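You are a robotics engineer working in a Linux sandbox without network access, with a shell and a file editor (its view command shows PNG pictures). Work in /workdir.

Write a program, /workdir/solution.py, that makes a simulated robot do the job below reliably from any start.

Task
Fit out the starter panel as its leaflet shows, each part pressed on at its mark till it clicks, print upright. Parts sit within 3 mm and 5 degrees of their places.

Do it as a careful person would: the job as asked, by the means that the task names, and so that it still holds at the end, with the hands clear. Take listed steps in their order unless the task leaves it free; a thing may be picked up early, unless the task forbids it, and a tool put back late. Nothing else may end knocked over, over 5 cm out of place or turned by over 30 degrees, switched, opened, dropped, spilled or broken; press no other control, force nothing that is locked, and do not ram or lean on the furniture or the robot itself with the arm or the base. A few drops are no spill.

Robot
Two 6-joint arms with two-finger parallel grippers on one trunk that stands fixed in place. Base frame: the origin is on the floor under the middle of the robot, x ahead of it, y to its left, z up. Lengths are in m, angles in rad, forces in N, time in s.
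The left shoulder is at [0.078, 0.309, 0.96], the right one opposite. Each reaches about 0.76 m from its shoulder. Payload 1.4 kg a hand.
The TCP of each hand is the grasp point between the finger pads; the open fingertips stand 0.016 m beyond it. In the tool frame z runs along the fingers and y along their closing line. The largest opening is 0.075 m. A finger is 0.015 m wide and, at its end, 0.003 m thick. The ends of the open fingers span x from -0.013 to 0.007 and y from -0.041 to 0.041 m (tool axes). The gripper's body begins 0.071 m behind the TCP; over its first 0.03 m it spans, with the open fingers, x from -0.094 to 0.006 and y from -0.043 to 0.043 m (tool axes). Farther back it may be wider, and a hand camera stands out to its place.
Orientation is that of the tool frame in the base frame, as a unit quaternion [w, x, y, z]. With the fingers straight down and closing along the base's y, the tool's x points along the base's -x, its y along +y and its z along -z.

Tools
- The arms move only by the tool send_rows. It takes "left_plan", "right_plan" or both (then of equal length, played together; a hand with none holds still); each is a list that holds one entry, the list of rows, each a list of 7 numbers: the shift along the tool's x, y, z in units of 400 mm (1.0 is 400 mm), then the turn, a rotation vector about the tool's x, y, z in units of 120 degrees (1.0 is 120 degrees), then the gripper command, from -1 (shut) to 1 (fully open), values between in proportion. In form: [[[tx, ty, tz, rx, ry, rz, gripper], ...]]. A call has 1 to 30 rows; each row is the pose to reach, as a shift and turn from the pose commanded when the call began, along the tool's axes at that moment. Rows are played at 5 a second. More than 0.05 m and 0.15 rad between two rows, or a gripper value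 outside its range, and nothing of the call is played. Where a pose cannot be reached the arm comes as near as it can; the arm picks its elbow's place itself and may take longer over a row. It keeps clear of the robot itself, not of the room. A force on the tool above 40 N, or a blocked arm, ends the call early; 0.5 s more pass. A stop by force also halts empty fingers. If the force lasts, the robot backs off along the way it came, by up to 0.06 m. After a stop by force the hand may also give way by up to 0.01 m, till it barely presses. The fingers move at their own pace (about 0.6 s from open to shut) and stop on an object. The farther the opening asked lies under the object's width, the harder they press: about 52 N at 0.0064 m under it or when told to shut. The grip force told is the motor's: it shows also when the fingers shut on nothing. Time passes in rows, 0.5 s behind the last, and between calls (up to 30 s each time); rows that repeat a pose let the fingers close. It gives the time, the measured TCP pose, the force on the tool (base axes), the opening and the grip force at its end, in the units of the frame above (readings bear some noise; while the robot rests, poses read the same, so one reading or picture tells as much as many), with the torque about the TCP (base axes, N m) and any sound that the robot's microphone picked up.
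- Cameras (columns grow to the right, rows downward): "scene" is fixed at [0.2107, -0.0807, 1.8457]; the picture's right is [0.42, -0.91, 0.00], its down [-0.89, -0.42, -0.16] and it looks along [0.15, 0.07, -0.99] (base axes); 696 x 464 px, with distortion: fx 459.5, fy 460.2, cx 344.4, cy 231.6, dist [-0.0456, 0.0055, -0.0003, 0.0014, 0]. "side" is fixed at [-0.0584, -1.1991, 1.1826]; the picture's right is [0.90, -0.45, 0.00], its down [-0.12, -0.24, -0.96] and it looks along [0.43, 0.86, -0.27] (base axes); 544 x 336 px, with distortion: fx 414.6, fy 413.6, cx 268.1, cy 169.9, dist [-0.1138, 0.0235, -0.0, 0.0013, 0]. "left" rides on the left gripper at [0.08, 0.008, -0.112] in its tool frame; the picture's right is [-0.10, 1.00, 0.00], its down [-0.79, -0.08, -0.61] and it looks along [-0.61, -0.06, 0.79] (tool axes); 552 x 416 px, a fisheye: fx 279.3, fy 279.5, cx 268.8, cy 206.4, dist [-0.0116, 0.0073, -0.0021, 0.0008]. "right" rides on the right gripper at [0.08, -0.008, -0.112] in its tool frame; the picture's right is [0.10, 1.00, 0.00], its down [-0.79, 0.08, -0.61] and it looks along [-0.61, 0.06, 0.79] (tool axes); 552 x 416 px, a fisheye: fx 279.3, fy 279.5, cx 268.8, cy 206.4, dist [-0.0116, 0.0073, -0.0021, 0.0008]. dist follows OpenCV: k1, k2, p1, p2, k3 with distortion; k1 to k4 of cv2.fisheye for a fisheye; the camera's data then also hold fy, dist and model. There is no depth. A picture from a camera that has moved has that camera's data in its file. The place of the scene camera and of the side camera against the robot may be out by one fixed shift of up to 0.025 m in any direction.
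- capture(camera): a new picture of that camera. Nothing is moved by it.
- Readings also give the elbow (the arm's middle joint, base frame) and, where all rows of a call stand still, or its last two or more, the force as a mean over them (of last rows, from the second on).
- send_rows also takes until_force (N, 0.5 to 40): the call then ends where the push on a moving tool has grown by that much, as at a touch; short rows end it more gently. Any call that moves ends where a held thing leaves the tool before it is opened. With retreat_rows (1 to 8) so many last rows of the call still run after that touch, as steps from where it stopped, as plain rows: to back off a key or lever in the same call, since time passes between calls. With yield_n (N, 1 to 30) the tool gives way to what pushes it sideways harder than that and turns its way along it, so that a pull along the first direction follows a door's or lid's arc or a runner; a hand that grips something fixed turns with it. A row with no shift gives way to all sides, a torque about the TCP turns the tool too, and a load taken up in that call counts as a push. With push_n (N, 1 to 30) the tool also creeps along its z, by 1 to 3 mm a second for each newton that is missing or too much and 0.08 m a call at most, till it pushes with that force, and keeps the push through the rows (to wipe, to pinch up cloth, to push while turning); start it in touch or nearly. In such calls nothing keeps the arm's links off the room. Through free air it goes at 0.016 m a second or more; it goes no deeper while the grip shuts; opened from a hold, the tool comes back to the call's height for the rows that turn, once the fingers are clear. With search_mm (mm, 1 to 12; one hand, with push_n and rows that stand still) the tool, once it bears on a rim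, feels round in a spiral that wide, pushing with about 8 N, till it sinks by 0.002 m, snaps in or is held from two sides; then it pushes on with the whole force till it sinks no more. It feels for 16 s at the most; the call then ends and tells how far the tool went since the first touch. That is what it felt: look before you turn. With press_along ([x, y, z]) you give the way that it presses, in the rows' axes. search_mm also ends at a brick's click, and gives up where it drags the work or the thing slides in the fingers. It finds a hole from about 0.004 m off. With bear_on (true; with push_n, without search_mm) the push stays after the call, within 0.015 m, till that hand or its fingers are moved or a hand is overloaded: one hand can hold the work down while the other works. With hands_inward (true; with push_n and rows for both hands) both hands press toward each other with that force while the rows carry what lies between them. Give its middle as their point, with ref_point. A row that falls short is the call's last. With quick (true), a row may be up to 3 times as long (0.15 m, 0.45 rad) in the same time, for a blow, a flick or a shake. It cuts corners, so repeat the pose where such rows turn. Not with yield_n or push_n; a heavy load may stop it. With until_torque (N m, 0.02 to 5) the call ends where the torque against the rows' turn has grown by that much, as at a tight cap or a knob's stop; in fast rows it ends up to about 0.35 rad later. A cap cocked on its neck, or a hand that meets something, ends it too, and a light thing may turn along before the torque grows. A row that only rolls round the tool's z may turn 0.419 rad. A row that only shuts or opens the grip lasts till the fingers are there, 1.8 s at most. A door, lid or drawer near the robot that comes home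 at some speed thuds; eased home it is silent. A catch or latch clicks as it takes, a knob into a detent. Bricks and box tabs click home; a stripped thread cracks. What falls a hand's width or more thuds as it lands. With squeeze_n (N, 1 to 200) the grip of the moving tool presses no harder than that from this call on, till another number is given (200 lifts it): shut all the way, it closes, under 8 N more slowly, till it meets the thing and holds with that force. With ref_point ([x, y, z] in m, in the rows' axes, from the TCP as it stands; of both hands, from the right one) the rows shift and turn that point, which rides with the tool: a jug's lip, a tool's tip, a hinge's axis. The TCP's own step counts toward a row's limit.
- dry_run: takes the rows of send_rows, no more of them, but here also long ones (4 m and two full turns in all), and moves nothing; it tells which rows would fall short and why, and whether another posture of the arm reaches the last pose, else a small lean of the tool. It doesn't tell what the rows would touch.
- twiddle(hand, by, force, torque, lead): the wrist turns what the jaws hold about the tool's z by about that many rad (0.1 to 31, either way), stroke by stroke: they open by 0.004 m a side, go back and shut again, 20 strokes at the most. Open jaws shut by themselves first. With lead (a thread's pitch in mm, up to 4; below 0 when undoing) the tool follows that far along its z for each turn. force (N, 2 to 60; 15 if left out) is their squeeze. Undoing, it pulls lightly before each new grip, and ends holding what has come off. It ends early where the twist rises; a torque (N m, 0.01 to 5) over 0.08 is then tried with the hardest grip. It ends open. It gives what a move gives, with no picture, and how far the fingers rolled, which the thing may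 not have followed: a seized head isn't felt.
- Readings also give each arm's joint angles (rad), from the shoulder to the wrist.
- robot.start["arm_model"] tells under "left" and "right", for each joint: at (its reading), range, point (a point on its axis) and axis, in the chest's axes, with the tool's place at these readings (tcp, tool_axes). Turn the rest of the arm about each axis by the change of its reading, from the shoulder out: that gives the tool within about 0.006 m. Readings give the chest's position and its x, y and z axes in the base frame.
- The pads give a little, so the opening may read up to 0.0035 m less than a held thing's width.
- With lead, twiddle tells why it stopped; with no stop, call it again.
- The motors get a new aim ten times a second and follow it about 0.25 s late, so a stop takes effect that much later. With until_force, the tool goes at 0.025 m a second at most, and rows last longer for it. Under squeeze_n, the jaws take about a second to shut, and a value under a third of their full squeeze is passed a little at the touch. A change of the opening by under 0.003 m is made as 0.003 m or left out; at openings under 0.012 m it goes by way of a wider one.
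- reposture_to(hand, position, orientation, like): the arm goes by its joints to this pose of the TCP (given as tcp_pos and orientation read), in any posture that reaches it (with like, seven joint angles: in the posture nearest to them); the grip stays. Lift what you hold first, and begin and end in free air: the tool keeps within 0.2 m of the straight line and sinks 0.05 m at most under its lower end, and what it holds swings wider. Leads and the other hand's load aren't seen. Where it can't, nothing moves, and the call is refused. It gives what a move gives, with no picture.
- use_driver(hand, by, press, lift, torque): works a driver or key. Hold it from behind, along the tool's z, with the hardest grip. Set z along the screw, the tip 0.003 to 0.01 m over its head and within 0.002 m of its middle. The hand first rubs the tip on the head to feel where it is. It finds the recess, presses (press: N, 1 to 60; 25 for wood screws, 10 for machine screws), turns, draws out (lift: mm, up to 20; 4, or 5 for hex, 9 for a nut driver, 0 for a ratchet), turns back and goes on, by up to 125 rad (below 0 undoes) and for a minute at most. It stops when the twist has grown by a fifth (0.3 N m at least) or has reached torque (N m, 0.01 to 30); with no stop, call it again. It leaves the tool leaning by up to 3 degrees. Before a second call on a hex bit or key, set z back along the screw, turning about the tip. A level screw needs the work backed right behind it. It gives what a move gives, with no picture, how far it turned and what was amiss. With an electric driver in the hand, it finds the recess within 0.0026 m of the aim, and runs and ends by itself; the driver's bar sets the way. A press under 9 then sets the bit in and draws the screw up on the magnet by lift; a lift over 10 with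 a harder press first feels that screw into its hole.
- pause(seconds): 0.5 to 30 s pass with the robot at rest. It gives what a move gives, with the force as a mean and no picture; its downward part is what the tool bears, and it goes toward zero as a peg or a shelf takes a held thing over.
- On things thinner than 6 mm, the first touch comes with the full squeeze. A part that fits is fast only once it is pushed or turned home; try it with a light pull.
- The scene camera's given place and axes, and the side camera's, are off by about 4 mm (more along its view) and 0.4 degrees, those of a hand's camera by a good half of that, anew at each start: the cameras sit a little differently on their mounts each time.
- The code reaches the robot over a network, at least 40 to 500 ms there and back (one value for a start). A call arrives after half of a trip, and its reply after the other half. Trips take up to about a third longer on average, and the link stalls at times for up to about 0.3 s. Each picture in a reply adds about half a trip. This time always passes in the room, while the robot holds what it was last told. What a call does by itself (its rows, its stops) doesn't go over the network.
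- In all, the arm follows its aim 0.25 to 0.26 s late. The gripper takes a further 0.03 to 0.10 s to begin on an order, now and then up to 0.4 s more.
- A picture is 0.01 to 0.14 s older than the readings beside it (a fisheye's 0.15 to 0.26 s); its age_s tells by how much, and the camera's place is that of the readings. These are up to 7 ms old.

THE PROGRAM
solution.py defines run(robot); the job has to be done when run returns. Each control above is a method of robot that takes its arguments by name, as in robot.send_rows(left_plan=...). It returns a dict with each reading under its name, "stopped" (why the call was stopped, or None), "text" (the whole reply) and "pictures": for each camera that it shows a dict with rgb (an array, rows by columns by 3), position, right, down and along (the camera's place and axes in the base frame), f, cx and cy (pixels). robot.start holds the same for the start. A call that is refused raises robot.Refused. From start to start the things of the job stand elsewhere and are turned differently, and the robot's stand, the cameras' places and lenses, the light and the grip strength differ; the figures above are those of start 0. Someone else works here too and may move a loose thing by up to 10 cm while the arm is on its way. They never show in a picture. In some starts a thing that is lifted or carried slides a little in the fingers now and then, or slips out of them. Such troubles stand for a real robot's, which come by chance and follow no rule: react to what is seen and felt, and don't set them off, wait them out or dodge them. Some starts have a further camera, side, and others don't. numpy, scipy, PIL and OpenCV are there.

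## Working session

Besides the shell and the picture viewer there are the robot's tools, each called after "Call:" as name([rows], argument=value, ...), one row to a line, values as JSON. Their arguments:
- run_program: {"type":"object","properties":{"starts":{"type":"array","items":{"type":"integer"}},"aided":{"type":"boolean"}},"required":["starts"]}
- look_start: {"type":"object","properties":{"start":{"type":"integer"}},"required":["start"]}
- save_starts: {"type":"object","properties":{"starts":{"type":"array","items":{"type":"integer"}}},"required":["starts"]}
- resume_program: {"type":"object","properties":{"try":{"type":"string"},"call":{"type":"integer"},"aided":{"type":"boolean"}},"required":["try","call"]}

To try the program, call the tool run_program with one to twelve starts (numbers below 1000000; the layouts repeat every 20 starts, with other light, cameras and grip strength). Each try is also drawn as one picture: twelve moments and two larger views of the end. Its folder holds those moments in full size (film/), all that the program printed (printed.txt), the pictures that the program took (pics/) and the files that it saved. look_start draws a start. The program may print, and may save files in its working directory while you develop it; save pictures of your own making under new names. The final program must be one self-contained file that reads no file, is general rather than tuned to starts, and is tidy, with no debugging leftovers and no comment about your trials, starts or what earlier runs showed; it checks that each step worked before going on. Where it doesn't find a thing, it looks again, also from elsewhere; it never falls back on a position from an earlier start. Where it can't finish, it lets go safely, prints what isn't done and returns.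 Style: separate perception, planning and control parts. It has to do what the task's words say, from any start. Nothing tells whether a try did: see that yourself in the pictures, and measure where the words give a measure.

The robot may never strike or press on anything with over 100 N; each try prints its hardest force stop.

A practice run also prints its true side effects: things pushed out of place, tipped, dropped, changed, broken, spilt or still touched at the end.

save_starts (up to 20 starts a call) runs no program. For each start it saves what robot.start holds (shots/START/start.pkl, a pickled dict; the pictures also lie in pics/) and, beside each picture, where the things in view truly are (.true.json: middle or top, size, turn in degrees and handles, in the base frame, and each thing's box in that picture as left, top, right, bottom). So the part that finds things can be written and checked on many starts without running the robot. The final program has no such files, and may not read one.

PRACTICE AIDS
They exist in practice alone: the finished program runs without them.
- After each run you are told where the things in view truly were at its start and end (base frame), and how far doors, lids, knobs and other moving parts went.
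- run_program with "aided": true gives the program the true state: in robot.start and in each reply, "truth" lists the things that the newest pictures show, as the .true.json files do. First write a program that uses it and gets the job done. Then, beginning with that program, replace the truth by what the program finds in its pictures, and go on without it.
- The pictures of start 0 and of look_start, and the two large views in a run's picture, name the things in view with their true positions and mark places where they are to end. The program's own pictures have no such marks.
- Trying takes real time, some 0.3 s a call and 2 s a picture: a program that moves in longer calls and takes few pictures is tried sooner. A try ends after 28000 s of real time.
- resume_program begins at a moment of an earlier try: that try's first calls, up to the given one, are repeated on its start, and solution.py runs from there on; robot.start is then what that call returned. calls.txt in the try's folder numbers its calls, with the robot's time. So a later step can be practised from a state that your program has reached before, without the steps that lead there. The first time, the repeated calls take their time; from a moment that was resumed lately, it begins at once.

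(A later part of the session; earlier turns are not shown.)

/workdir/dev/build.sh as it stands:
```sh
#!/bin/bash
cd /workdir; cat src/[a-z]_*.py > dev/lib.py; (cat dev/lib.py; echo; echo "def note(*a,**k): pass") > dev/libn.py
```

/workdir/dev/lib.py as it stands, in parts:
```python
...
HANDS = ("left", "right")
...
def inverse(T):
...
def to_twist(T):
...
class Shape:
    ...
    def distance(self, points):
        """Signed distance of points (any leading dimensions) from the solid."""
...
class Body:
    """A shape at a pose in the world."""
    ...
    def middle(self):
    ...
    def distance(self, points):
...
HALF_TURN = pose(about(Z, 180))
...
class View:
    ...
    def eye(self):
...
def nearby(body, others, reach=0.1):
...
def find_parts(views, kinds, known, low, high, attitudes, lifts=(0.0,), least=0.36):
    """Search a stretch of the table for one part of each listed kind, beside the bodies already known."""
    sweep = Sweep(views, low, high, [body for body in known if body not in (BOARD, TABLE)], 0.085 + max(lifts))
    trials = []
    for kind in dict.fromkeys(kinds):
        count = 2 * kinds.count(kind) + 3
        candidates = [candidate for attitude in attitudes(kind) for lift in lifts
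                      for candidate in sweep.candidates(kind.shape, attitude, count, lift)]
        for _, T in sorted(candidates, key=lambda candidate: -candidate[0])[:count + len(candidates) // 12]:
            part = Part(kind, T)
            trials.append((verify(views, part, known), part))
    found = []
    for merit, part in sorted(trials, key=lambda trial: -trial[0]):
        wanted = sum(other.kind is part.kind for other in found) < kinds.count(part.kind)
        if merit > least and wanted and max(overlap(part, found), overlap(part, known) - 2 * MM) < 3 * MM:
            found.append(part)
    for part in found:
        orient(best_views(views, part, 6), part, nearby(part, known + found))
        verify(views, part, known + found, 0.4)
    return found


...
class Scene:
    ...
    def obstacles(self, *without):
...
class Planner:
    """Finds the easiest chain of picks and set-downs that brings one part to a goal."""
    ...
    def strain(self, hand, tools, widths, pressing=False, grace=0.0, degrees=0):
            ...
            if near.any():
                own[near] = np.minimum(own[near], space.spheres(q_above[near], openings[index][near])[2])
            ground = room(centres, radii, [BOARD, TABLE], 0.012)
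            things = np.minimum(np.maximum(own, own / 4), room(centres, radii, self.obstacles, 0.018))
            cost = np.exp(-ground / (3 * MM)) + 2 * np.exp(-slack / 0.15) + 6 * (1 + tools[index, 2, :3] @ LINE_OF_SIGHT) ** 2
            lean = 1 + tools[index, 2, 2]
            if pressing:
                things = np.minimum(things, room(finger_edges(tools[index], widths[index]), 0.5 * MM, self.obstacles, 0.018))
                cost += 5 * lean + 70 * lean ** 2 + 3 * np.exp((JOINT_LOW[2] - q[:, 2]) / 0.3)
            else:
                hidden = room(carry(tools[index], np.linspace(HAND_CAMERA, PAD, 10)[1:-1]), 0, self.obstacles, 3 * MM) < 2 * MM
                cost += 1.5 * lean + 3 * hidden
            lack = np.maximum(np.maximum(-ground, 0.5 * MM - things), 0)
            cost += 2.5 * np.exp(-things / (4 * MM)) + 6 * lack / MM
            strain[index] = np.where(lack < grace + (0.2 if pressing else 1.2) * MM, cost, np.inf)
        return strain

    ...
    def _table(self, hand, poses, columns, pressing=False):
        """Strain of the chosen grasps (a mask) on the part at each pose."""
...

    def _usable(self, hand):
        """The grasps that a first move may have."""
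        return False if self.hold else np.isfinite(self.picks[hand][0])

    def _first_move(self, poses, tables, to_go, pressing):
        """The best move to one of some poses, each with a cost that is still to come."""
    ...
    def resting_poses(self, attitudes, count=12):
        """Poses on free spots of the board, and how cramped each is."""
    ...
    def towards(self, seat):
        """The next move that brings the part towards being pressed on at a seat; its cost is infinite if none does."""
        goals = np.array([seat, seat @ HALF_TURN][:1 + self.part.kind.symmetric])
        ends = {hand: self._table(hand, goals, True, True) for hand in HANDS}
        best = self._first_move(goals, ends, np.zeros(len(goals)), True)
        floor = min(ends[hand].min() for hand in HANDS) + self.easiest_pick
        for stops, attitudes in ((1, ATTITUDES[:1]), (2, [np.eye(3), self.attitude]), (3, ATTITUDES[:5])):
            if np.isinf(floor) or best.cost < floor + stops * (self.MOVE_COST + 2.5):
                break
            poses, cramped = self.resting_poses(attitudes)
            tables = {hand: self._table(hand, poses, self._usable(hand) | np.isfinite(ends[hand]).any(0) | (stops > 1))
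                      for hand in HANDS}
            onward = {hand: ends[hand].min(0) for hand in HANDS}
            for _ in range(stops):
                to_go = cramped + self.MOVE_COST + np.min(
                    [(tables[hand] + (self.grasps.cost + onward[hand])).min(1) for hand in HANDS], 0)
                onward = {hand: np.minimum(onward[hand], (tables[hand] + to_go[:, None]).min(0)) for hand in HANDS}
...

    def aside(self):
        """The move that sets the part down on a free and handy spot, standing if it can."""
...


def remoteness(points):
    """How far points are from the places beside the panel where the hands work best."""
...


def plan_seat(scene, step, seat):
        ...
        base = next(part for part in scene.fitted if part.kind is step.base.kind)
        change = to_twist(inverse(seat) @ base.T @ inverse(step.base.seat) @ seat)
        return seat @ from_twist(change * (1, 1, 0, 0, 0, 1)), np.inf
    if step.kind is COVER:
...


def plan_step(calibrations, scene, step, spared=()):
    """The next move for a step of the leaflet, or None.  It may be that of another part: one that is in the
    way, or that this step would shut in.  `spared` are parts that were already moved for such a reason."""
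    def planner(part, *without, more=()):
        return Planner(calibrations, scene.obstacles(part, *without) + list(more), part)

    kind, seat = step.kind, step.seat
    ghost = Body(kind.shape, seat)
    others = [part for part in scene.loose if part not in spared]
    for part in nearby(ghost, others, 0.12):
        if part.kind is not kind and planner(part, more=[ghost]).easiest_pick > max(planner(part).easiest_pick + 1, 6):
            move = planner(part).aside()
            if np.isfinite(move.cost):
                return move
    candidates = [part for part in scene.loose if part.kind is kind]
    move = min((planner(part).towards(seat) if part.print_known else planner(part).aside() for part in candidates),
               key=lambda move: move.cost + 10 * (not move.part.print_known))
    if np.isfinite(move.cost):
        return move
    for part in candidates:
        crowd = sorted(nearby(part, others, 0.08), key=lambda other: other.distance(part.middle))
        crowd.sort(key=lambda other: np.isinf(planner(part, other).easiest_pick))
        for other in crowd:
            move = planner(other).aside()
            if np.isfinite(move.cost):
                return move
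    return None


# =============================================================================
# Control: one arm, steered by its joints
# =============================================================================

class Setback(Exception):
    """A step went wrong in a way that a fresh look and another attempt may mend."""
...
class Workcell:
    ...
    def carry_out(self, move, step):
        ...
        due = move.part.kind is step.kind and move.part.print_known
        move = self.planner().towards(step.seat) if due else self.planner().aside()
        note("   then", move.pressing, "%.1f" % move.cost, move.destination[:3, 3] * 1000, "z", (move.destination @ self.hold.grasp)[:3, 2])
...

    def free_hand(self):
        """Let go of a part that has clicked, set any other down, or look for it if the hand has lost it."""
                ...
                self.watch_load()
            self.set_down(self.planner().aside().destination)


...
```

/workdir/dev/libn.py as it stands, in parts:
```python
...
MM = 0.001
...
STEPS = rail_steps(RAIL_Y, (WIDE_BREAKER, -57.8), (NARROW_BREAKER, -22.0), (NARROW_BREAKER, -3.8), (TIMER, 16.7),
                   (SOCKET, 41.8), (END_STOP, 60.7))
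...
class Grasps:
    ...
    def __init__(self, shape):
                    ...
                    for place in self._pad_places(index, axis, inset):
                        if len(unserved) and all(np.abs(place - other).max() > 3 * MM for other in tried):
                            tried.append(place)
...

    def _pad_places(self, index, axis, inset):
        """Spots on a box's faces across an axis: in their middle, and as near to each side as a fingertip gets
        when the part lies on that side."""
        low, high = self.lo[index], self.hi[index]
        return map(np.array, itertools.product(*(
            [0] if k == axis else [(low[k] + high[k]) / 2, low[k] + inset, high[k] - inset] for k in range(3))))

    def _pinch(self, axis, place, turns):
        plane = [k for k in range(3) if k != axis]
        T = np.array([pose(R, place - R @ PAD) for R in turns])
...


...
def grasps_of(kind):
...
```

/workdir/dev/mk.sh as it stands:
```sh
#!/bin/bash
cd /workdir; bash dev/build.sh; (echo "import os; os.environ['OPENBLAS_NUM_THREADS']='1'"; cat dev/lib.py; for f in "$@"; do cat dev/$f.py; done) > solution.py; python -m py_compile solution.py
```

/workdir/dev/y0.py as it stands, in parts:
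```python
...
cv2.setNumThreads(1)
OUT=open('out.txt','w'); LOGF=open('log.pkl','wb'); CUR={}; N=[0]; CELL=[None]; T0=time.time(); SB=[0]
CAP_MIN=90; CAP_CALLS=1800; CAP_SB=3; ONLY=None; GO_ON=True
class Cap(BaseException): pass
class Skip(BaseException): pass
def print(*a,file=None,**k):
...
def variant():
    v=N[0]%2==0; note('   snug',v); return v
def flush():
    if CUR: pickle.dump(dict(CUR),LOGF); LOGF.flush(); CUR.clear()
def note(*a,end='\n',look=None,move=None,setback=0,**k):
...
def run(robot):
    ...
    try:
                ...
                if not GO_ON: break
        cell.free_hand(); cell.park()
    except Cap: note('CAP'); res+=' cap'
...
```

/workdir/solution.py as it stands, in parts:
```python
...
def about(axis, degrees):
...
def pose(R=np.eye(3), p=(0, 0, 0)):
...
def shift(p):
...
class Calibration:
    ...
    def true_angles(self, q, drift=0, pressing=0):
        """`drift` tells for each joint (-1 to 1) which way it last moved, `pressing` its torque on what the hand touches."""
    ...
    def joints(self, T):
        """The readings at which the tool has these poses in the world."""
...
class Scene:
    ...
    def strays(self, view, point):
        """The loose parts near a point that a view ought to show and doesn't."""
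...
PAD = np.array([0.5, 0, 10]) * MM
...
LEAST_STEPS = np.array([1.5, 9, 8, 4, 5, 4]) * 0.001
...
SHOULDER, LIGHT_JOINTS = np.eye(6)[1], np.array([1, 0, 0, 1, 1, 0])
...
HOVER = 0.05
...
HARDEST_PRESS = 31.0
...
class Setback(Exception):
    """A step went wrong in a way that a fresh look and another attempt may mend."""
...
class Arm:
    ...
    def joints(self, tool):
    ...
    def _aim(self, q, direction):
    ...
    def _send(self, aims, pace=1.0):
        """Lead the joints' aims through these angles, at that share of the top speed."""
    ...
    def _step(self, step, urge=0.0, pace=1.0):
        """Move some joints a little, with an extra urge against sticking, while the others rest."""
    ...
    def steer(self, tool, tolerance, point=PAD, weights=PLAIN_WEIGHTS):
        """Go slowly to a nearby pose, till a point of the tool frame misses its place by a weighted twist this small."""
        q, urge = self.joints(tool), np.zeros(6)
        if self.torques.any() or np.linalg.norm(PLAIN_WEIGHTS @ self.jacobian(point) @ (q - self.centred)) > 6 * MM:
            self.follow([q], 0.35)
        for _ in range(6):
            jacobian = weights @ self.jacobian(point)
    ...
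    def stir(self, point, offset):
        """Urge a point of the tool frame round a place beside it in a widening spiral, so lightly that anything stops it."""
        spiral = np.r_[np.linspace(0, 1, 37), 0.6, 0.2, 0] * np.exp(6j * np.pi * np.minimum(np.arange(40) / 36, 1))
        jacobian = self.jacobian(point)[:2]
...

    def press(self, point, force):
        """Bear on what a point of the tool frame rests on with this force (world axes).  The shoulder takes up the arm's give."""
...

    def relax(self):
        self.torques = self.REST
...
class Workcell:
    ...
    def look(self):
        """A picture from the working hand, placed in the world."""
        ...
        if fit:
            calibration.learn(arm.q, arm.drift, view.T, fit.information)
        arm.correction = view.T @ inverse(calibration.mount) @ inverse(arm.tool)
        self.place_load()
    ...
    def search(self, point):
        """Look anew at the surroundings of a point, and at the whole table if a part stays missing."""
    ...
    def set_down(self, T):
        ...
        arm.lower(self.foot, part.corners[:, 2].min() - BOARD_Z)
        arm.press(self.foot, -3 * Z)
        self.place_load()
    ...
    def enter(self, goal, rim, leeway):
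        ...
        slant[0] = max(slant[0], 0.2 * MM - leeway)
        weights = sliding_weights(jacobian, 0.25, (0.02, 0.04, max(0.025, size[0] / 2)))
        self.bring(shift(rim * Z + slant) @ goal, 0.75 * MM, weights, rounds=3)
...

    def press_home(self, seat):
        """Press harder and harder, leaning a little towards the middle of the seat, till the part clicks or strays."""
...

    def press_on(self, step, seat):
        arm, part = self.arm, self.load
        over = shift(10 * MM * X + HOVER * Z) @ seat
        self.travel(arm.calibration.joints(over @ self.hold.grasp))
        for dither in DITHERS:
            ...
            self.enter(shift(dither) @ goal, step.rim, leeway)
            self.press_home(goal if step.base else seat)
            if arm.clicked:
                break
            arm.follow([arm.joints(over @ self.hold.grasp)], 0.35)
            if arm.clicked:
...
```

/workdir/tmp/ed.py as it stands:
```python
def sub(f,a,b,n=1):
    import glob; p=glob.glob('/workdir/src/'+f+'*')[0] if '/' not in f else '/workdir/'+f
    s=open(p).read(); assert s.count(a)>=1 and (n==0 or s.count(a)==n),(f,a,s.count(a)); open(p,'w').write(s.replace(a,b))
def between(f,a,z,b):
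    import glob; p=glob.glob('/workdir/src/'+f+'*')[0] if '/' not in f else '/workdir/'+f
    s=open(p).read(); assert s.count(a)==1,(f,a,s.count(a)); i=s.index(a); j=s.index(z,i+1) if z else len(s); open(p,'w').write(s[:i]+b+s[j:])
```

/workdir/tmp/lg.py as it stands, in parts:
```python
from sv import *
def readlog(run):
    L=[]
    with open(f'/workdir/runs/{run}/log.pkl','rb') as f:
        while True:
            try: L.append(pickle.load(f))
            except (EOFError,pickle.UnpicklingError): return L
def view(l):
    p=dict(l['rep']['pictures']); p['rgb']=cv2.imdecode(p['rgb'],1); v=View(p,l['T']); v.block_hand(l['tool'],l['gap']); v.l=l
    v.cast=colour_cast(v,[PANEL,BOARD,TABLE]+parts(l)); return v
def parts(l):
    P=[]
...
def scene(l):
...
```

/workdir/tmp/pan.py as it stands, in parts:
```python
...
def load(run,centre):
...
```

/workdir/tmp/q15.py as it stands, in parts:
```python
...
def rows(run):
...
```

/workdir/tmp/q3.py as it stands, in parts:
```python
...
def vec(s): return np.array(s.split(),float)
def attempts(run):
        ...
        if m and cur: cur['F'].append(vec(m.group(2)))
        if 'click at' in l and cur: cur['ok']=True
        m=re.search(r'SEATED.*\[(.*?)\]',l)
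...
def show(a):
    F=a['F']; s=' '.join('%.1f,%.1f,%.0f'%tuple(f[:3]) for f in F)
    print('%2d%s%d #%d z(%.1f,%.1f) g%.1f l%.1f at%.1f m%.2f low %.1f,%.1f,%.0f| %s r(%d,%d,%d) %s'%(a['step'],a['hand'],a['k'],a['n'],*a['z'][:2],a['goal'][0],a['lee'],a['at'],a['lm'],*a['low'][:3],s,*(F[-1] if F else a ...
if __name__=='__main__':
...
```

```bash
cd /workdir/tmp; grep -n "FINGER_EDGES\|def finger_corners" -A6 ../src/d_robot.py | head -50; python - <<'EOF'
from ed import *
between('h_','    def _pad_places(self','    def _pinch(','''    def _pad_places(self, index, axis, inset):
        """Spots on a box's faces across an axis: in their middle, as near to each side as a fingertip gets when
        the part lies on that side, and on the rims of a narrow face, where a finger is clear of the next part."""
        low, high = self.lo[index], self.hi[index]
        spots = [[(a + b) / 2, a + inset, b - inset] + [a, b] * int(b - a < 13 * MM) for a, b in zip(low, high)]
        spots[axis] = [0]
        return map(np.array, itertools.product(*spots))

''')
sub('h_','np.abs(place - other).max() > 3 * MM for other in tried','np.abs(place - other).max() > 2 * MM for other in tried')
EOF
cd ..; python - <<'EOF'
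import sys; sys.path.insert(0,'dev')
from libn import *
print({s.kind.name:len(grasps_of(s.kind).T) for s in STEPS})
EOF
bash dev/build.sh; python - <<'EOF'
import sys; sys.path.insert(0,'dev')
from libn import *
print({s.kind.name:len(grasps_of(s.kind).T) for s in STEPS})
EOF
python tmp/p8.py 4 20 21 23 25 30 46
```

```text
117:def finger_corners(side, gap):
118-    """The corners of each stretch of one finger, in the tool frame."""
119-    rings = np.array([[(x, side * (gap / MM / 2 + y), z) for x in (back, front) for y in (0, thickness)]
120-                      for z, back, front, thickness in FINGER_SECTIONS]) * MM
121-    return [np.vstack(pair) for pair in zip(rings, rings[1:])]
122-
123-
--
139:FINGER_EDGES = np.array([(x * MM, side, z * MM) for z in range(16, -46, -4) for x in finger_section(z)[:2] for side in SIDES])
{'wide breaker': 872, 'narrow breaker': 820, 'timer': 817, 'relay socket': 1516, 'end stop': 1418, 'contactor': 734, 'overload relay': 914, 'grey terminal': 1428, 'blue terminal': 1428, 'green terminal': 1428, 'contact block': 868, 'orange relay': 980, 'duct cover': 628}
{'wide breaker': 872, 'narrow breaker': 820, 'timer': 817, 'relay socket': 2486, 'end stop': 1474, 'contactor': 1248, 'overload relay': 914, 'grey terminal': 2064, 'blue terminal': 2064, 'green terminal': 2064, 'contact block': 1732, 'orange relay': 980, 'duct cover': 660}
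 4 [382.  -6.]   1/3   2/5   3/4   3/3   4/2   4/2   0/1   0/2  1/20   1/6   2/6   2/6   2/6   2/5   0/1   3/2   3/3
20 [483. -45.]   3/4   -/4   -/3   -/3   -/2   -/2   1/1   1/2   4/2   3/2   4/2   5/1   5/1   -/2   1/1   -/2   6/3
21 [380. -53.]   1/2   3/2   4/1   5/1   -/1   -/1   0/0   1/2   2/3   2/2   2/2   2/2   3/2   4/2   0/1   6/1   3/3
23 [373.  99.]  0/11  1/10   1/9   1/6   1/9   2/4   0/1   0/2  1/20   1/6   1/6   1/6   1/6  2/20   0/2   1/5   2/4
25 [433.  52.]  0/12  3/10   3/9   4/7   -/2   5/2   0/2   0/2  1/20   1/6   1/6   2/6   2/6  2/20   0/3   4/2   3/4
30 [426. -56.]   1/4   7/2   9/2   9/1   -/1   -/2   0/1   1/2   3/3   2/2   3/2   3/2   3/2   -/2   1/1   -/1   4/3
46 [431.  55.]  0/12  3/10   3/9   4/6   5/9   5/4   0/2   0/2  1/20   1/6   1/6   2/6   2/6  2/20   0/2   4/6   3/4
```

```bash
cd /workdir/tmp; python - <<'EOF'
from ed import *
sub('h_','np.abs(place - other).max() > 2 * MM for other in tried','np.abs(place - other).max() > spacing for other in tried')
sub('h_','        found = []\n        for axis in range(3):','        found, spacing = [], min(3 * MM, shape.size.min() / 6)\n        for axis in range(3):')
EOF
cd ..; bash dev/build.sh; python tmp/p9.py 44 12 right | head -8; sed -n 100,139p src/d_robot.py
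```

```text
[ 0.  -1.   0.  -0.7  0. ] [42. 50. 42. 30.  8.  2.] [ 0.49  0.45  2.39 -0.14  0.89 -0.9 ] [ 6.  0. 26.]
[ 0.  -1.   0.  -0.6  0. ] [49. 58. 49. 30.  7.  1.] [ 0.55  0.43  2.32  0.01  1.02 -0.88] [ 6.  0. 26.]
[ 0.  -1.   0.  -0.5  0. ] [58. 66. 57. 30.  7.  1.] [ 0.61  0.44  2.23  0.14  1.14 -0.86] [ 6.  0. 26.]
[ 0.  -1.   0.  -0.4  0. ] [67. 77. 67. 30.  7.  0.] [ 0.67  0.46  2.14  0.29  1.26 -0.84] [ 6.  0. 31.]
[ 0.  -1.   0.  -0.3  0. ] [77. 87. 77. 30.  7. -0.] [ 0.72  0.51  2.04  0.42  1.37 -0.81] [ 6.  0. 31.]
[ 0.  -1.   0.  -0.1  0. ] [87. 83. 88. 30.  5. -0.] [ 0.77  0.62  1.94  0.48  1.47 -0.77] [ 6.  0. 11.]
[ 0. -1.  0.  0.  0.] [78. 65. 97. 30.  0. -1.] [ 0.83  0.68  1.79  0.66  1.57 -0.72] [ 0.  0. 21.]
[ 0.  -1.   0.   0.1  0. ] [61. 49. 87. 30.  3. -1.] [ 0.87  0.75  1.65  0.84  1.65 -0.68] [ 0.  0. 31.]
        return np.stack(centres, -2), np.array([0.04, 0.045, 0.045, 0.045])


def joint_slack(q):
    """How far (rad) the joints are from the nearest end of their ranges; the roll, which needs less, counts thrice."""
    return (np.minimum(q - JOINT_LOW, JOINT_HIGH - q) * (1, 1, 1, 1, 1, 3)).min(-1)


# A finger in sections, from its tip up: tool z, its span in tool x and its thickness (mm); and its convex hull.
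FINGER_SECTIONS = np.array([(16, -5, 6, 3), (-11, -31, 6, 6.4), (-32, -52, 6, 15.5), (-46, -94, 6, 22), (-64, -94, 6, 24)])
FINGER_HULL = np.array([(16, -6, 7, 3), (-46, -94, 7, 20), (-64, -94, 7, 24)])


def finger_section(z):
    return [np.interp(-z, -FINGER_HULL[:, 0], FINGER_HULL[:, k]) for k in (1, 2, 3)]


def finger_corners(side, gap):
    """The corners of each stretch of one finger, in the tool frame."""
    rings = np.array([[(x, side * (gap / MM / 2 + y), z) for x in (back, front) for y in (0, thickness)]
                      for z, back, front, thickness in FINGER_SECTIONS]) * MM
    return [np.vstack(pair) for pair in zip(rings, rings[1:])]


def hand_spheres():
    """Spheres that fill the shut hand: centres, radii, and the finger (-1, 1, or 0 for none) each moves with."""
    spheres = [(x, y, -74, 13, 0) for x in (-83, -57, -31, -5) for y in (-33, -11, 11, 33)]
    spheres += [(-44, 0, z, 34, 0) for z in (-110, -138, -166)] + [(84, 0, -117, 22, 0), (35, 0, -112, 10, 0)]
    for z in (14.5, 9, 2, -6, -15, -26, -38, -53):
        back, front, thickness = finger_section(z)
        radius = thickness / 2
        count = int(np.ceil((front - back - thickness) / max(7, 1.3 * radius))) + 1
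        spheres += [(x, side * radius, z, radius, side)
                    for x in np.linspace(back + 1.4 * radius, front - radius, count) for side in SIDES]
    spheres = np.array(spheres, float)
    return spheres[:, :3] * MM, spheres[:, 3] * MM, spheres[:, 4]


HAND_CENTRES, HAND_RADII, HAND_SIDES = hand_spheres()
FINGER_EDGES = np.array([(x * MM, side, z * MM) for z in range(16, -46, -4) for x in finger_section(z)[:2] for side in SIDES])
```

```bash
cd /workdir/tmp; python - <<'EOF'
from ed import *
sub('i_','''    def _usable(self, hand):''','''    def easiest_press(self, hand, seat):
        return self._table(hand, self._goals(seat), True, True).min()

    def _goals(self, seat):
        return np.array([seat, seat @ HALF_TURN][:1 + self.part.kind.symmetric])

    def _usable(self, hand):''')
sub('i_','        goals = np.array([seat, seat @ HALF_TURN][:1 + self.part.kind.symmetric])\n        ends','        goals = self._goals(seat)\n        ends')
between('i_','    def aside(self):','def remoteness','''    def aside(self, seat):
        """The move that sets the part down on a free and handy spot, standing if it can, and not next to a seat."""
        poses, costs = self.resting_poses([np.eye(3), self.attitude])
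        tables = {hand: self._table(hand, poses, self._usable(hand)) for hand in HANDS}
        spots = poses[:, :3, 3]
        costs += 10 * remoteness(spots) + 5 * (poses[:, 2, 2] < 0.9) + 30 * np.maximum(0.18 - np.linalg.norm(spots - seat[:3, 3], axis=1), 0)
        return self._first_move(poses, tables, costs, False)


''')
between('i_','def plan_step(',None,'''def plan_step(calibrations, scene, step, spared=()):
    """The next move for a step of the leaflet, or None.  It may be that of another part: one that is in the
    way, or that this step would shut in.  `spared` are parts that were already moved for such a reason."""
    def planner(part, *without, more=()):
        return Planner(calibrations, scene.obstacles(part, *without) + list(more), part)

    def shut_in(other):
        return planner(other, more=[ghost]).easiest_pick > max(planner(other).easiest_pick + 1, 6)

    def hinders(other, part):
        hand, rest = HANDS[int(part.middle[0] > 0)], [loose for loose in scene.loose if loose is not other]
        return planner(part, *rest).easiest_press(hand, seat) > planner(part, *scene.loose).easiest_press(hand, seat) + 5

    def first_aside(parts):
        moves = (planner(part).aside(seat) for part in parts)
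        return next((move for move in moves if np.isfinite(move.cost)), None)

    kind, seat = step.kind, step.seat
    ghost = Body(kind.shape, seat)
    others = [part for part in scene.loose if part not in spared]
    candidates = [part for part in scene.loose if part.kind is kind]
    move = first_aside(other for other in nearby(ghost, others, 0.12) if other.kind is not kind and shut_in(other))
    if move:
        return move
    move = min((planner(part).towards(seat) if part.print_known else planner(part).aside(seat) for part in candidates),
               key=lambda move: move.cost + 10 * (not move.part.print_known))
    if not (move.pressing and move.cost < 12):
        move = first_aside(other for other in nearby(ghost, others, 0.15) if other is not move.part and hinders(other, move.part)) or move
    if np.isfinite(move.cost):
        return move
    crowd = [(np.isinf(planner(part, other).easiest_pick), other.distance(part.middle), other)
             for part in candidates for other in nearby(part, others, 0.08) + nearby(ghost, others, 0.15) if other is not part]
    return first_aside(other for *_, other in sorted(crowd, key=lambda entry: entry[:2]))
''')
sub('i_','''        change = to_twist(inverse(seat) @ base.T @ inverse(step.base.seat) @ seat)
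''','''        upright = base.T if base.T[0, 0] > 0 else base.T @ HALF_TURN
        change = to_twist(inverse(seat) @ upright @ inverse(step.base.seat) @ seat)
''')
sub('l_','self.planner().towards(step.seat) if due else self.planner().aside()','self.planner().towards(step.seat) if due else self.planner().aside(step.seat)')
sub('l_','def free_hand(self):','def free_hand(self, step):')
sub('l_','self.planner().aside().destination','self.planner().aside(step.seat).destination')
sub('l_','cell.free_hand()','cell.free_hand(step)')
sub('dev/y0.py','cell.free_hand()','cell.free_hand(step)')
EOF
cd ..; bash dev/build.sh; export OPENBLAS_NUM_THREADS=1; (python tmp/p1.py 20 23 44 46 > tmp/pa.txt 2>&1 &  python tmp/p1.py 25 30 45 21 > tmp/pb.txt 2>&1; wait); cat tmp/pa.txt tmp/pb.txt
```

```text
20 136s  wir_L36(34>44)~ wir_L21(14>14) wir_R15(45>-44) wir^R7(-30>-30) | nar^L18(-7>-7) nar^R14(22>22) nar^R7(-22>-22) | nar^L12(0>0) nar^R7(-22>-22) | tir^L16(0>0) tir^R13(-44>-44) tir^R7(-15>-15) | ret^L18(1>0) ret^R15(30>30) ret^R5(-7>-7) | enp^R6(-7>-7) | cor^L4(0>0) | ovy^R5(-22>-22) | grl_R16(53>-37) grl^R5(-15>-15) | grl_L18(46>-45) grl^L7(15>15) | grl_R19(-1>0) grl_R15(52>-37) grl^R5(-7>-7) | bll_R17(-6>-7) bll_R13(45>-45) bll^R5(-7>-7) | grl_R17(-7>-7) grl_R13(45>-45) grl^R5(-7>-7) | enp_R19(-13>0) enp_R14(45>-45) enp^R5(0>0) | cok^R5(7>7) | ory_R18(22>22) ory_R13(45>-45) ory^R5(-15>-15) | dur^R11(22>22)
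23 110s  wir_L11(42>-37) wir^L3(-7>-7) | nar^L5(0>0) | nar^L5(0>0) | tir_L14(-1>0) tir_L11(30>-59) tir^L4(0>0) | ret^L4(0>0) | enp_R18(45>-45) enp^R9(22>22) | cor^L3(0>0) | grl_R10(-14>-15) ovy^R6(14>15) | grl^L5(0>0) | grl_R17(-8>-7) grl_L13(45>-45) grl^L5(0>0) | grl_L24(-14>-14)~ grl_L13(45>-45) grl^L5(0>0) | bll_R18(0>-7) bll_L13(45>-45) bll^L5(0>0) | grl_R17(-7>-7) grl_L13(45>-45) grl^L5(0>0) | enp_R24(-4>0) enp_L19(45>-45) enp^L5(0>0) | cok^R7(15>22) | ory_L13(46>-45) ory^L4(0>0) | dur^L9(7>7)
44 98s  wir^L4(-14>-15) | nar^L6(7>7) | nar^L7(14>15) | tir_L17(0>0) tir_L14(30>-59) tir^L7(15>15) | ret_L17(-36>52) ret^R6(-15>-15) | enp_R19(44>-45) enp^R5(-7>-7) | cor^L3(0>0) | ovy^R6(7>7) | grl^R8(-14>-14) grl^L5(0>0) | grl^R9(14>14) grl^L5(0>0) | grl_R18(0>0) grl_L14(45>-45) grl^L5(0>0) | bll_R18(-27>-7) bll_L14(45>-45) bll^L5(0>0) | grl_R17(44>-45) grl^R8(-14>-14) grl^L5(0>0) | enp_R23(-7>-7) enp_R19(45>-45) | cok^R4(0>0) | ory_R15(0>0) ory_R12(45>-45) ory^R4(-15>-15) | dur^L9(7>7)
46 54s  wir_L10(34>-44) wir^L3(-7>-7) | nar^L7(7>7) | nar^L7(14>15) | tir_L14(30>-59) tir^L8(15>15) | ret^L10(14>15) | enp^R9(22>22) | cor^L3(0>0) | ovy^R6(7>7) | grl^R8(0>0) grl^L5(-7>-7) | grl^R8(-14>-14) grl^L5(0>0) | grl_R18(0>0) grl_L14(45>-45) grl^L5(0>0) | bll_R18(0>0) bll_L14(45>-45) bll^L5(0>0) | grl^R7(0>0) grl^L5(0>0) | enp^L8(-15>-14) enp^L5(0>0) | cok^R5(-14>-14) | ory_R20(1>-7) ory_L16(45>-45) ory^L8(22>22) | dur^L9(7>7)
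25 131s  wir_L20(0>0)~ wir_L13(45>-44) wir^L3(-7>-7) | nar^L7(14>15) | nar^L7(14>15) | tir_L14(20>-59) tir^L8(15>15) | ret^L14(30>30) ret^R6(-22>-22) | enp^R6(-15>-15) | cor^L3(0>0) | ovy_R16(0>0)~ ovy_L10(22>-67) ovy^L3(0>0) | grl_L17(-7>-7) grl_L14(45>-45) grl^L5(0>0) | grl_R17(-13>-15) grl_L14(45>-45) grl^L5(0>0) | grl_L19(9>7) grl_L14(45>-45) grl^L5(0>0) | bll_R17(39>-45) bll^R7(0>0) bll^L5(0>0) | grl_R17(-13>-15) grl_L14(45>-45) grl^L5(0>0) | enp_R22(45>-45) enp^R8(-14>-14) enp^L6(0>0) | cok^R6(11>15) | ory_R14(47>-45) ory^R5(-22>-22) | dur^L9(7>7)
30 110s  wir_L25(37>-45) wir_R16(45>-44) wir^R7(-22>-22) | nar^L11(0>0) nar^R8(-15>-15) | nar^L10(-14>-14) nar^R7(-7>-7) | tir_L18(22>-59)~ tir^L9(0>0) tir^R6(0>0) | ret_L14(-36>52) ret^R4(-7>-7) | enp_R22(0>0) enp_L17(45>-45) enp^L8(-14>-14) enp^R6(0>0) | cor^L3(0>0) | ovy^R6(7>7) | grl^R6(-22>-22) | grl^R6(-14>-15) | grl_R19(-7>-7) grl_L15(45>-45) grl^L6(7>7) | bll_R11(46>-29) | grl_R18(0>0) grl_R14(45>-45) grl^R5(-7>-7) | enp_R23(-6>0) enp_R18(45>-45) | cok^R5(15>15) | ory_R12(49>-45) ory^R4(-7>-7) | dur^L13(14>15)
45 127s  wir_L20(0>0)~ wir_L13(45>-44) wir^L3(-7>-7) | nar^L7(7>7) | nar^L7(14>15) | tir_L15(29>-59) tir^L8(15>15) | ret^L13(-29>-30) ret^R6(-22>-22) | enp^R6(-22>-22) | cor^L3(0>0) | ovy_R16(0>0)~ ovy_L10(22>-67) ovy^L3(0>0) | grl_L17(-7>-7) grl_L14(45>-45) grl^L5(0>0) | grl_R18(-7>-7) grl_L14(45>-45) grl^L5(0>0) | grl_L19(7>7) grl_L14(45>-45) grl^L5(0>0) | bll_R16(37>-45) bll^R7(0>0) bll^L5(0>0) | grl_R16(52>-37) grl^L5(0>0) | enp_R22(45>-45) enp^R8(-14>-14) enp^L6(0>0) | cok^R6(11>15) | ory_R13(45>-45) ory^R5(-22>-22) | dur^L9(7>7)
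21 134s  wir_L17(0>0) wir_R12(37>-52) wir^R5(-22>-22) | nar^L8(14>15) | nar^L8(0>0) nar^R5(-7>-7) | tir_L15(-31>52) tir^R4(0>0) | ret^R5(-16>-15) | enp^R5(-7>-7) | cor^L3(0>0) | ovy^R6(7>7) | grl_R18(0>0) grl_L14(45>-45) grl^L5(0>0) | grl_R19(0>0) grl_L14(45>-45) grl^L5(0>0) | grl_R20(0>0) grl_L15(45>-45) grl^L6(0>0) | bll_R12(33>-45) bll^R5(-15>-15) | grl_R17(-13>-15) grl_R13(45>-45) grl^R5(-7>-7) | enp_R23(-13>-15) enp_R18(45>-45) | cok^R4(0>0) | ory_R15(-1>0) ory_R11(45>-45) ory^R3(-7>-7) | dur^L9(7>7)
```

```bash
cd /workdir/tmp; python q3.py -s14,15 ../runs/014* | cut -c1-170 | grep -v "^\.\./" | head -50; python q15.py 014_start45 014_start47 014_start41 | grep "^1[45]" | cut -c1-150
```

```text
14R0 #822 z(-0.0,0.0) g-0.5 linf at0.7 m0.83 low -0.2,-0.6,5| -0.1,-0.9,4 0.9,-0.9,1 1.0,-1.6,1 1.1,-2.6,1 r(-17,-15,-8) OK 0.1,0.6
15R0 #849 z(-0.8,0.0) g-0.1 linf at0.3 m0.93 low -0.2,0.1,7| -1.0,0.1,7 -1.4,-0.6,5 -1.8,-1.5,3 r(-9,16,3) OK 0.3,0.0
14R0 #1124 z(-0.0,0.0) g-0.8 linf at0.8 m0.86 low 1.3,-0.7,3| -1.2,-0.6,4 -0.5,-0.8,-1 -0.1,-0.2,-1 -0.2,-0.3,-2 r(-10,-3,11) OK -0.0,0.5
15R0 #1152 z(-0.8,0.0) g-0.0 linf at0.7 m0.83 low -0.2,-0.3,5| -0.8,-0.2,6 -0.7,0.2,2 -0.9,-0.4,-1 r(0,7,0) OK 0.2,-0.6
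14R0 #1146 z(-0.4,-0.0) g-0.7 linf at0.7 m0.87 low 0.9,0.5,4| -1.2,-2.0,6 -1.7,0.3,-0 -1.2,0.1,-1 -0.2,-0.3,-4 r(-16,-15,9) OK -0.4,1.4
15L0 #1213 z(-0.0,-0.0) g0.1 linf at4.2 m0.83 low 8.0,1.4,11| 7.2,0.9,13 r(-13,-23,-14) no
15L0 #1285 z(-0.0,-0.0) g-0.0 linf at2.3 m0.83 low 4.9,1.9,11| 5.9,5.2,12 r(-9,-13,-8) no
15L1 #1314 z(-0.0,-0.0) g-0.1 linf at4.2 m0.83 low 6.1,0.5,10| 5.0,1.1,12 r(-1,-19,-10) no
15L2 #1342 z(-0.0,-0.0) g-0.1 linf at2.4 m0.75 low 3.8,0.7,10| 4.4,1.9,12 7.4,2.2,10 r(-9,-21,-13) no
15L3 #1368 z(-0.0,-0.0) g-0.1 linf at3.6 m0.84 low 5.0,1.4,10| 4.0,1.4,12 7.1,2.3,10 r(-8,-21,-8) no
15L4 #1395 z(-0.0,-0.0) g-0.2 linf at3.7 m0.85 low 3.8,-1.6,10| 4.3,2.1,12 7.2,2.8,11 r(-1,-17,-13) no
14R0 #1243 z(-0.0,0.0) g-0.0 linf at0.6 m0.87 low 0.4,-0.0,0| -1.5,0.9,2 0.6,1.3,-1 0.1,1.8,-1 -0.4,1.1,-2 r(-11,-3,8) OK -0.0,0.6
14R0 #983 z(-0.4,-0.0) g0.5 linf at0.6 m0.89 low 0.3,0.9,4| -0.8,-2.5,5 -1.2,-2.2,3 -1.7,-2.6,3 -0.4,-3.9,1 r(-10,-5,4) no
14R1 #1011 z(-0.4,-0.0) g0.7 linf at0.7 m0.89 low 2.1,-1.4,3| -2.1,-2.9,5 -3.4,-3.1,3 -3.1,-3.7,3 -2.1,-4.8,1 r(-14,0,2) no
14R2 #1031 z(-0.4,-0.0) g0.9 linf at0.7 m0.90 low 0.7,-0.5,3| -1.4,-2.3,5 -2.3,-2.4,3 -2.0,-2.9,2 -1.2,-4.4,0 r(-21,4,-6) no
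14R3 #1053 z(-0.4,-0.0) g1.0 linf at0.6 m0.89 low 0.5,-0.3,3| -2.9,-3.7,5 -4.4,-4.2,4 -4.4,-5.1,3 r(-22,12,-1) no
14R4 #1069 z(-0.4,-0.0) g1.1 linf at0.6 m0.89 low 0.5,0.2,3| -2.3,-2.6,5 -3.4,-2.7,4 -3.2,-3.5,3 -2.0,-5.0,1 r(-27,5,2) no
14R0 #1111 z(-0.3,-0.0) g1.0 linf at0.4 m0.84 low 1.1,0.2,3| -2.1,-0.3,4 -2.4,-0.3,-1 -2.1,-0.9,-3 r(-3,-7,3) OK 0.1,0.4
14R0 #899 z(0.0,0.3) g-0.1 linf at0.5 m0.85 low 0.1,-0.6,2| -0.1,-0.2,2 -1.0,-0.3,-0 -2.1,-0.2,-0 r(-7,0,15) OK -0.0,0.2
14R0 #1090 z(-0.4,-0.0) g-0.6 linf at2.1 m0.87 low 1.3,-2.4,4| -2.1,0.5,7 -1.7,-0.5,3 -1.4,-1.9,2 -0.3,-2.9,1 r(-37,-8,5) no
14R1 #1117 z(-0.4,-0.0) g-0.6 linf at0.7 m0.89 low 0.5,-0.6,0| -1.3,-0.8,1 -2.1,-1.6,-1 -2.2,-2.4,-2 r(-24,-7,19) OK -0.6,1.2
15R0 #1147 z(-0.7,-0.0) g1.2 linf at0.4 m0.88 low -0.2,-0.1,8| -1.7,-1.8,10 -2.0,-1.7,8 -2.5,-3.7,7 -2.0,-6.3,3 r(-20,2,18) no
15R1 #1169 z(-0.7,-0.0) g0.7 linf at0.4 m0.88 low -0.2,0.7,7| -3.5,-1.0,10 -2.6,-0.4,8 -2.8,-1.8,6 -3.0,-4.1,5 r(-22,17,22) no
15R2 #1199 z(-0.7,-0.0) g1.0 linf at0.9 m0.89 low -1.9,1.7,8| -1.3,-2.9,9 -2.1,-3.5,8 -2.5,-5.0,7 r(-19,21,20) no
15R3 #1224 z(-0.7,-0.0) g1.0 linf at0.7 m0.90 low -0.7,1.1,8| -2.4,-2.6,9 -3.3,-3.1,8 -3.6,-4.8,7 r(-7,12,29) no
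15R4 #1242 z(-0.7,-0.0) g1.6 linf at0.5 m0.89 low -0.0,0.2,8| -1.9,-0.2,10 -1.0,-2.3,8 -2.5,-3.1,7 -2.4,-5.5,5 r(-22,5,16) no
15L0 #1284 z(0.2,-0.0) g-0.2 linf at0.7 m0.75 low 0.4,0.4,6| 0.3,0.8,7 1.7,1.2,3 0.9,0.1,-0 -0.1,-1.4,-4 r(-8,3,-19) OK -0.4,0.2
14R0 #1287 z(-0.2,-0.0) g0.3 linf at0.5 m0.85 low 0.4,0.5,4| 0.9,-0.4,6 1.7,1.4,1 0.8,1.5,0 0.3,1.2,-1 r(-3,1,5) OK -0.2,0.4
15R0 #1326 z(-0.8,-0.0) g0.4 linf at0.6 m0.95 low 0.2,-0.1,5| -0.1,0.2,6 0.7,0.9,3 -0.2,0.7,3 -0.5,-0.7,-0 r(-19,17,2) OK 0.5,0.2
14R0 #983 z-0.4 0.8,-2,5 0.8,-1,5 0.8,-1,5 0.8,-1,5 0.8,-1,5 yaw 0 t0 NO
14R1 #1011 z-0.4 -0.2,-3,5 -0.2,-2,5 -0.2,-2,5 -0.2,-2,5 yaw 0 t1 NO
14R2 #1031 z-0.4 0.8,-2,5 0.8,-1,5 0.8,-1,5 0.8,-1,5 0.8,-1,5 yaw -1 t1 NO
14R3 #1053 z-0.4 -1.2,-3,5 -0.2,-3,5 -0.2,-3,5 yaw 0 t2 NO
14R4 #1069 z-0.4 0.8,-1,5 0.8,-1,5 0.8,-1,5 0.8,-1,5 yaw 0 t2 NO
14R0 #1111 z-0.3 -0.2,0,5 0.8,0,1 0.8,0,-0* yaw 0 t0 
14R0 #1090 z-0.4 0.8,3,7 1.8,2,5 1.8,2,5 1.8,2,5 1.8,2,5 yaw -1 t2 NO
14R1 #1117 z-0.4 0.8,0,2 0.8,1,1 -0.2,1,-0* yaw 0 t1 
15R0 #1147 z-0.7 0.2,-2,8 1.2,-2,7 1.2,-2,7 1.2,-2,7 yaw 1 t12 NO
15R1 #1169 z-0.7 0.2,-1,9 2.2,0,7 2.2,0,7 2.2,0,7 2.2,0,7 yaw 1 t11 NO
15R2 #1199 z-0.7 2.2,-3,8 2.2,-3,7 2.2,-3,7 yaw 1 t11 NO
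15R3 #1224 z-0.7 1.2,-3,7 1.2,-3,7 1.2,-3,7 yaw 1 t11 NO
15R4 #1242 z-0.7 1.2,0,9 3.2,-1,7 3.2,-1,7 3.2,-1,7 yaw 0 t12 NO
15L0 #1284 z0.2 0.2,1,7 0.2,1,5 0.2,0,2 0.2,0,-0* yaw -2 t1 
14R0 #822 z-0.0 0.8,-1,4 -0.2,1,1 -0.2,1,1 -0.2,0,-0* yaw 0 t0 
15R0 #849 z-0.8 0.2,1,7 0.2,0,4 0.2,0,-0* yaw 0 t1 
```

```bash
cd /workdir/tmp; cat > q18.py <<'EOF'
from q15 import *
steps=[int(x) for x in sys.argv[1].split(',')]
for run in sys.argv[2:]:
    for a,S in rows(run):
        if a['step'] not in steps or not S: continue
        print(run[-2:],'%2d%s%d #%d'%(a['step'],a['hand'],a['k'],a['n']),'g',a['goal'][:2],'at',a['atv'][:3],'low',a['low'][:3],'F',a['F'][0][:3],'true',' '.join('%.1f,%.0f,%.0f'%tuple(s[1])+('P' if s[5] else '')+('*' if s[4] else '') for s in S[:6]),'' if a['ok'] else 'NO')
EOF
python q18.py 14 014_start45 014_start47 014_start41 014_start42 014_start44 | cut -c1-220; python e4.py H 45-970 45-975 45-1003 45-1062 45-1104 >/dev/null; grep -n "STEP 14" -A8 ../runs/014_start45/out.txt | cut -c1-200 | head -12
```

```text
45 14R0 #983 g [  0.5   0.8] at [ -0.4   0.6   1.1] low [  0.3   0.9   4.5] F [ -0.8  -2.5   4.8] true 0.8,2,9 1.8,1,6 -3.2,1,6 0.8,-2,5 0.8,-1,5P 0.8,-1,5P NO
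45 14R1 #1011 g [  0.7   0.8] at [  0.3  -0.1  -1.9] low [  2.1  -1.4   3.1] F [ -2.1  -2.9   4.7] true 1.8,1,6 2.8,0,5 2.8,0,5 -2.2,1,6 -0.2,-3,5 -0.2,-2,5P NO
45 14R2 #1031 g [  0.9   0.7] at [ -0.2  -0.2   1.2] low [  0.7  -0.5   3.0] F [ -1.4  -2.3   4.8] true 2.8,1,9 2.8,1,9 3.8,0,5 -0.2,1,6 0.8,-2,5 0.8,-1,5P NO
45 14R3 #1053 g [  1.0   0.7] at [ -0.0   0.2   1.2] low [  0.5  -0.3   3.0] F [ -2.9  -3.7   4.7] true 0.8,1,9 1.8,1,9 1.8,0,5 -0.2,0,5 -1.2,-3,5 -0.2,-3,5P NO
45 14R4 #1069 g [  1.1   0.7] at [  0.2   0.5   0.2] low [  0.5   0.2   3.3] F [ -2.3  -2.6   4.6] true 2.8,2,8 2.8,2,5 -0.2,2,5 0.8,-1,5 0.8,-1,5P 0.8,-1,5P NO
45 14R0 #1111 g [  1.0   0.2] at [  0.3   0.2  -0.0] low [  1.1   0.2   3.2] F [ -2.1  -0.3   4.5] true 1.8,1,8 2.8,1,5 -2.2,0,5 -0.2,0,5 0.8,0,1P 0.8,0,-0P* 
47 14R0 #1090 g [ -0.6  -0.3] at [  1.1  -1.6   0.1] low [  1.3  -2.4   4.0] F [ -2.1   0.5   6.6] true 1.8,-1,8 2.8,-1,5 -3.2,1,7 0.8,3,7 1.8,2,5P 1.8,2,5P NO
47 14R1 #1117 g [ -0.6  -0.2] at [  0.0  -0.2   1.3] low [  0.5  -0.6   0.2] F [ -1.3  -0.8   1.2] true -0.2,1,9 0.8,0,1 -0.2,1,2 0.8,0,2 0.8,1,1P -0.2,1,-0P* 
41 14R0 #822 g [ -0.5  -0.7] at [ -0.7  -0.1   1.3] low [ -0.2  -0.6   4.7] F [ -0.1  -0.9   4.4] true -0.2,1,9 0.8,0,5 -0.2,0,4 0.8,-1,4 -0.2,1,1P -0.2,1,1P 
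42 14R0 #1124 g [ -0.8  -0.7] at [  1.0  -0.6  -1.5] low [  1.3  -0.7   3.3] F [ -1.2  -0.6   3.6] true 1.8,1,7 1.8,1,5 -0.2,1,4 1.8,1,5 0.8,1,1P 0.8,1,1P 
44 14R0 #1243 g [ -0.0   0.1] at [  0.3  -0.2   0.1] low [  0.4  -0.0   0.3] F [ -1.5   0.9   2.5] true -0.2,0,8 -0.2,0,2 -1.2,0,2 -0.2,0,4 -0.2,0,1P -0.2,0,1P 
437:STEP 14 contact block right press cost 6.0 at [386.1  23.5   4. ] up [ 0.1 -0.2  1. ] z [-0.1  0.4 -0.9] pad [ 0.   0.  19.3] y [ 0. -1. -0.] # 960 cpu 269 min 56
438-f1.1 f3.2     #964 m0.79 e1.3      confirm contact block 0.80 moved 2.5 1.8
439-f1.0 1.0     #966 m0.82 e1.1      confirm contact block 0.72 moved 0.6 0.2
440-f0.8 0.9    gap 45.1 of 46.0
441-f1.0     #970 m0.82 e1.2      load ['0.86', '0.88', '0.82'] [-0.   0.5 -0.6  1.3 26.6 -1.5]
442-   then True 4.3 [-61.8 -72.   74.4] z [-0.4 -0.  -0.9]
443-f3.1     #973 m0.91 e1.6      load ['0.89', '0.89', '0.89'] [ 0.1  0.1 -0.1 -3.   1.6 -1.2]
444-      confirm contactor 0.77 moved 0.6 0.5
445-   goal [0.5 0.8 0.  0.  0.  1.8] leeway inf
--
500:STEP 14 contact block right press cost 6.2 at [224.4 -37.4   8. ] up [-0.  0.  1.] z [ 0.2  0.2 -1. ] pad [ 0.   0.  19.3] y [ 0. -1. -0.] # 1089 cpu 272 min 62
501-f2.1     #1091 m0.80 e1.2      confirm contact block 0.70 moved 0.8 0.1
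```

```bash
cd /workdir/tmp; python - <<'EOF'
from ed import *
between('k_','    def press(self, point, force):','    def relax(self):','''    def press(self, point, force, sink=0.7 * MM, straight=True):
        """Bear with this force (world axes) on what a point of the tool frame rests on, and follow it so far straight down."""
        jacobian = self.jacobian(point)
        before = self.calibration.true_angles(self.q, self.drift, self.torques)
        self.torques = force @ jacobian[:3]
        give = self.calibration.true_angles(self.q, self.drift, self.torques) - before
        if not straight:
            return self._step(SHOULDER * (max(jacobian[2] @ give, 0) / -jacobian[2, 1] + 0.002), pace=0.3)
        step = -sink * np.linalg.pinv(jacobian, 0.01)[:, 2] - give
        self._send([self._aim(self.centred + step, np.clip(step / LEAST_STEPS, -1, 1))] * 2, 0.3)

''')
sub('k_','''in a widening spiral, so lightly that anything stops it."""
        spiral = np.r_[np.linspace(0, 1, 37), 0.6, 0.2, 0] * np.exp(6j * np.pi * np.minimum(np.arange(40) / 36, 1))''','''in a narrowing spiral, so lightly that anything stops it."""
        spiral = np.r_[0.3, 0.65, np.linspace(1, 0, 38)] * np.exp(1j * np.linspace(0, 7 * np.pi, 40))''')
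sub('k_','''        q, urge = self.joints(tool), np.zeros(6)
''','''        q, urge = self.joints(tool), np.zeros(6)
        if np.abs(q - self.q).max() > 0.7:
            raise Setback(f"the {self.hand} hand's goal has moved too far")
''')
sub('l_','(0.02, 0.04, max(0.025, size[0] / 2))','(0.02, 0.04, np.clip(2.2 * size[0], 0.025, 0.1))')
between('l_','    def press_home(self, seat):','    def press_on(','''    def press_home(self, seat, bias):
        """Press harder and harder, leaning a little towards the middle of the seat, till the part clicks or strays."""
        lean = np.clip(-1500 * self.miss(seat)[:2], -2, 2) + (bias, 0)
        straight = variant()
        for force in np.linspace(12, HARDEST_PRESS, 4):
            miss = self.miss(seat)
            note("   F%.0f" % force, miss * 1000)
            if self.arm.clicked or np.abs(miss[:2]).max() > 4.5 * MM:
                break
            self.arm.press(self.foot, np.r_[lean, -force], np.clip(miss[2], 0.7 * MM, 4.5 * MM), straight)

''')
sub('l_','        over = shift(10 * MM * X + HOVER * Z) @ seat\n','        over, bias = shift(10 * MM * X + HOVER * Z) @ seat, 0.0\n')
sub('l_','''            self.press_home(goal if step.base else seat)
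            if arm.clicked:
                break
''','''            self.press_home(goal if step.base else seat, bias)
            if arm.clicked:
                break
            self.look()
            note("   stuck", self.miss(goal) * 1000, "bias %.1f" % bias)
            if self.miss(goal)[2] < step.rim - 2.5 * MM:
                bias = np.clip(bias - 1500 * self.miss(goal)[0], -5, 2)
''')
sub('l_','        if fit:\n            calibration.learn','        if fit and not arm.torques.any():\n            calibration.learn')
sub('l_','arm.press(self.foot, -3 * Z)','arm.press(self.foot, -3 * Z, straight=False)')
# dev: split logs
sub('dev/y0.py',"LOGF=open('log.pkl','wb');","LOGF=[open('log00.pkl','wb')];")
sub('dev/y0.py',"    if CUR: pickle.dump(dict(CUR),LOGF); LOGF.flush(); CUR.clear()","    if LOGF[-1].tell()>30e6: LOGF.append(open('log%02d.pkl'%len(LOGF),'wb'))\n    if CUR: pickle.dump(dict(CUR),LOGF[-1]); LOGF[-1].flush(); CUR.clear()")
sub('dev/y0.py',"v=N[0]%2==0; note('   snug',v); return v","v=bool(RNG.random()<.5); note('   variant',v); return v")
sub('dev/y0.py',"class Cap(","RNG=np.random.default_rng()\nclass Cap(")
between('tmp/lg.py','def readlog(run):','def view(l):','''def readlog(run):
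    import glob
    L=[]
    for name in sorted(glob.glob(f'/workdir/runs/{run}/log*.pkl')):
        with open(name,'rb') as f:
            while True:
                try: L.append(pickle.load(f))
                except (EOFError,pickle.UnpicklingError): break
    return L
''')
sub('tmp/q3.py',"        if 'click at' in l","        if 'variant' in l and cur: cur['v']='True' in l\n        m=re.search(r'stuck \\[(.*?)\\] bias (\\S+)',l)\n        if m and cur: cur['stuck']=vec(m.group(1)); cur['bias']=float(m.group(2))\n        if 'click at' in l")
sub('tmp/q3.py',"if a['ok'] else 'no'))","if a['ok'] else 'no %s b%s'%(a.get('stuck',np.zeros(3))[:3],a.get('bias'))),'BA'[not a.get('v')])")
EOF
cd ..; cat > dev/z1.py <<'EOF'
CAP_MIN=55; ONLY=[3,4,5,7,8,9,10,11,12,13,15]
EOF
bash dev/mk.sh y0 z1; sed -i 's/+ 70 \* lean \*\* 2 +/- 14 * np.minimum(lean, 0.2) +/' solution.py; grep -n "np.minimum(lean" solution.py; python - <<'EOF'
import sys; sys.path.insert(0,'/workdir/tmp')
from lg import *
C,lT,P=pickle.load(open('/workdir/tmp/w_20.pkl','rb'))
for h in HANDS:
  for T in (STEPS[5].seat,STEPS[13].seat):
    t=T@pose(about(X,180)@about(Z,0 if h=='left' else 180),(0,0,.04)); q=C[h].joints(t); J=C[h].jacobian(q,PAD); print(q,np.linalg.svd(J)[1].round(3).tolist())
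EOF
df -h /workdir | tail -1; du -sh runs
```

```text
1502:                cost += 5 * lean - 14 * np.minimum(lean, 0.2) + 3 * np.exp((JOINT_LOW[2] - q[:, 2]) / 0.3)
[0.63 1.48 0.23 1.38 1.55 2.19] [1.843, 1.479, 1.016, 0.356, 0.353, 0.0]
[0.82 1.21 0.75 1.14 1.54 2.38] [1.849, 1.478, 1.015, 0.344, 0.342, 0.051]
[0.28 1.24 0.69 1.19 1.55 1.83] [1.841, 1.471, 1.016, 0.349, 0.346, 0.046]
[0.35 0.65 1.82 0.65 1.55 1.91] [1.834, 1.446, 1.016, 0.258, 0.254, 0.143]
/dev/vda        252G  2.4G   79G   3% /
688M	runs
```

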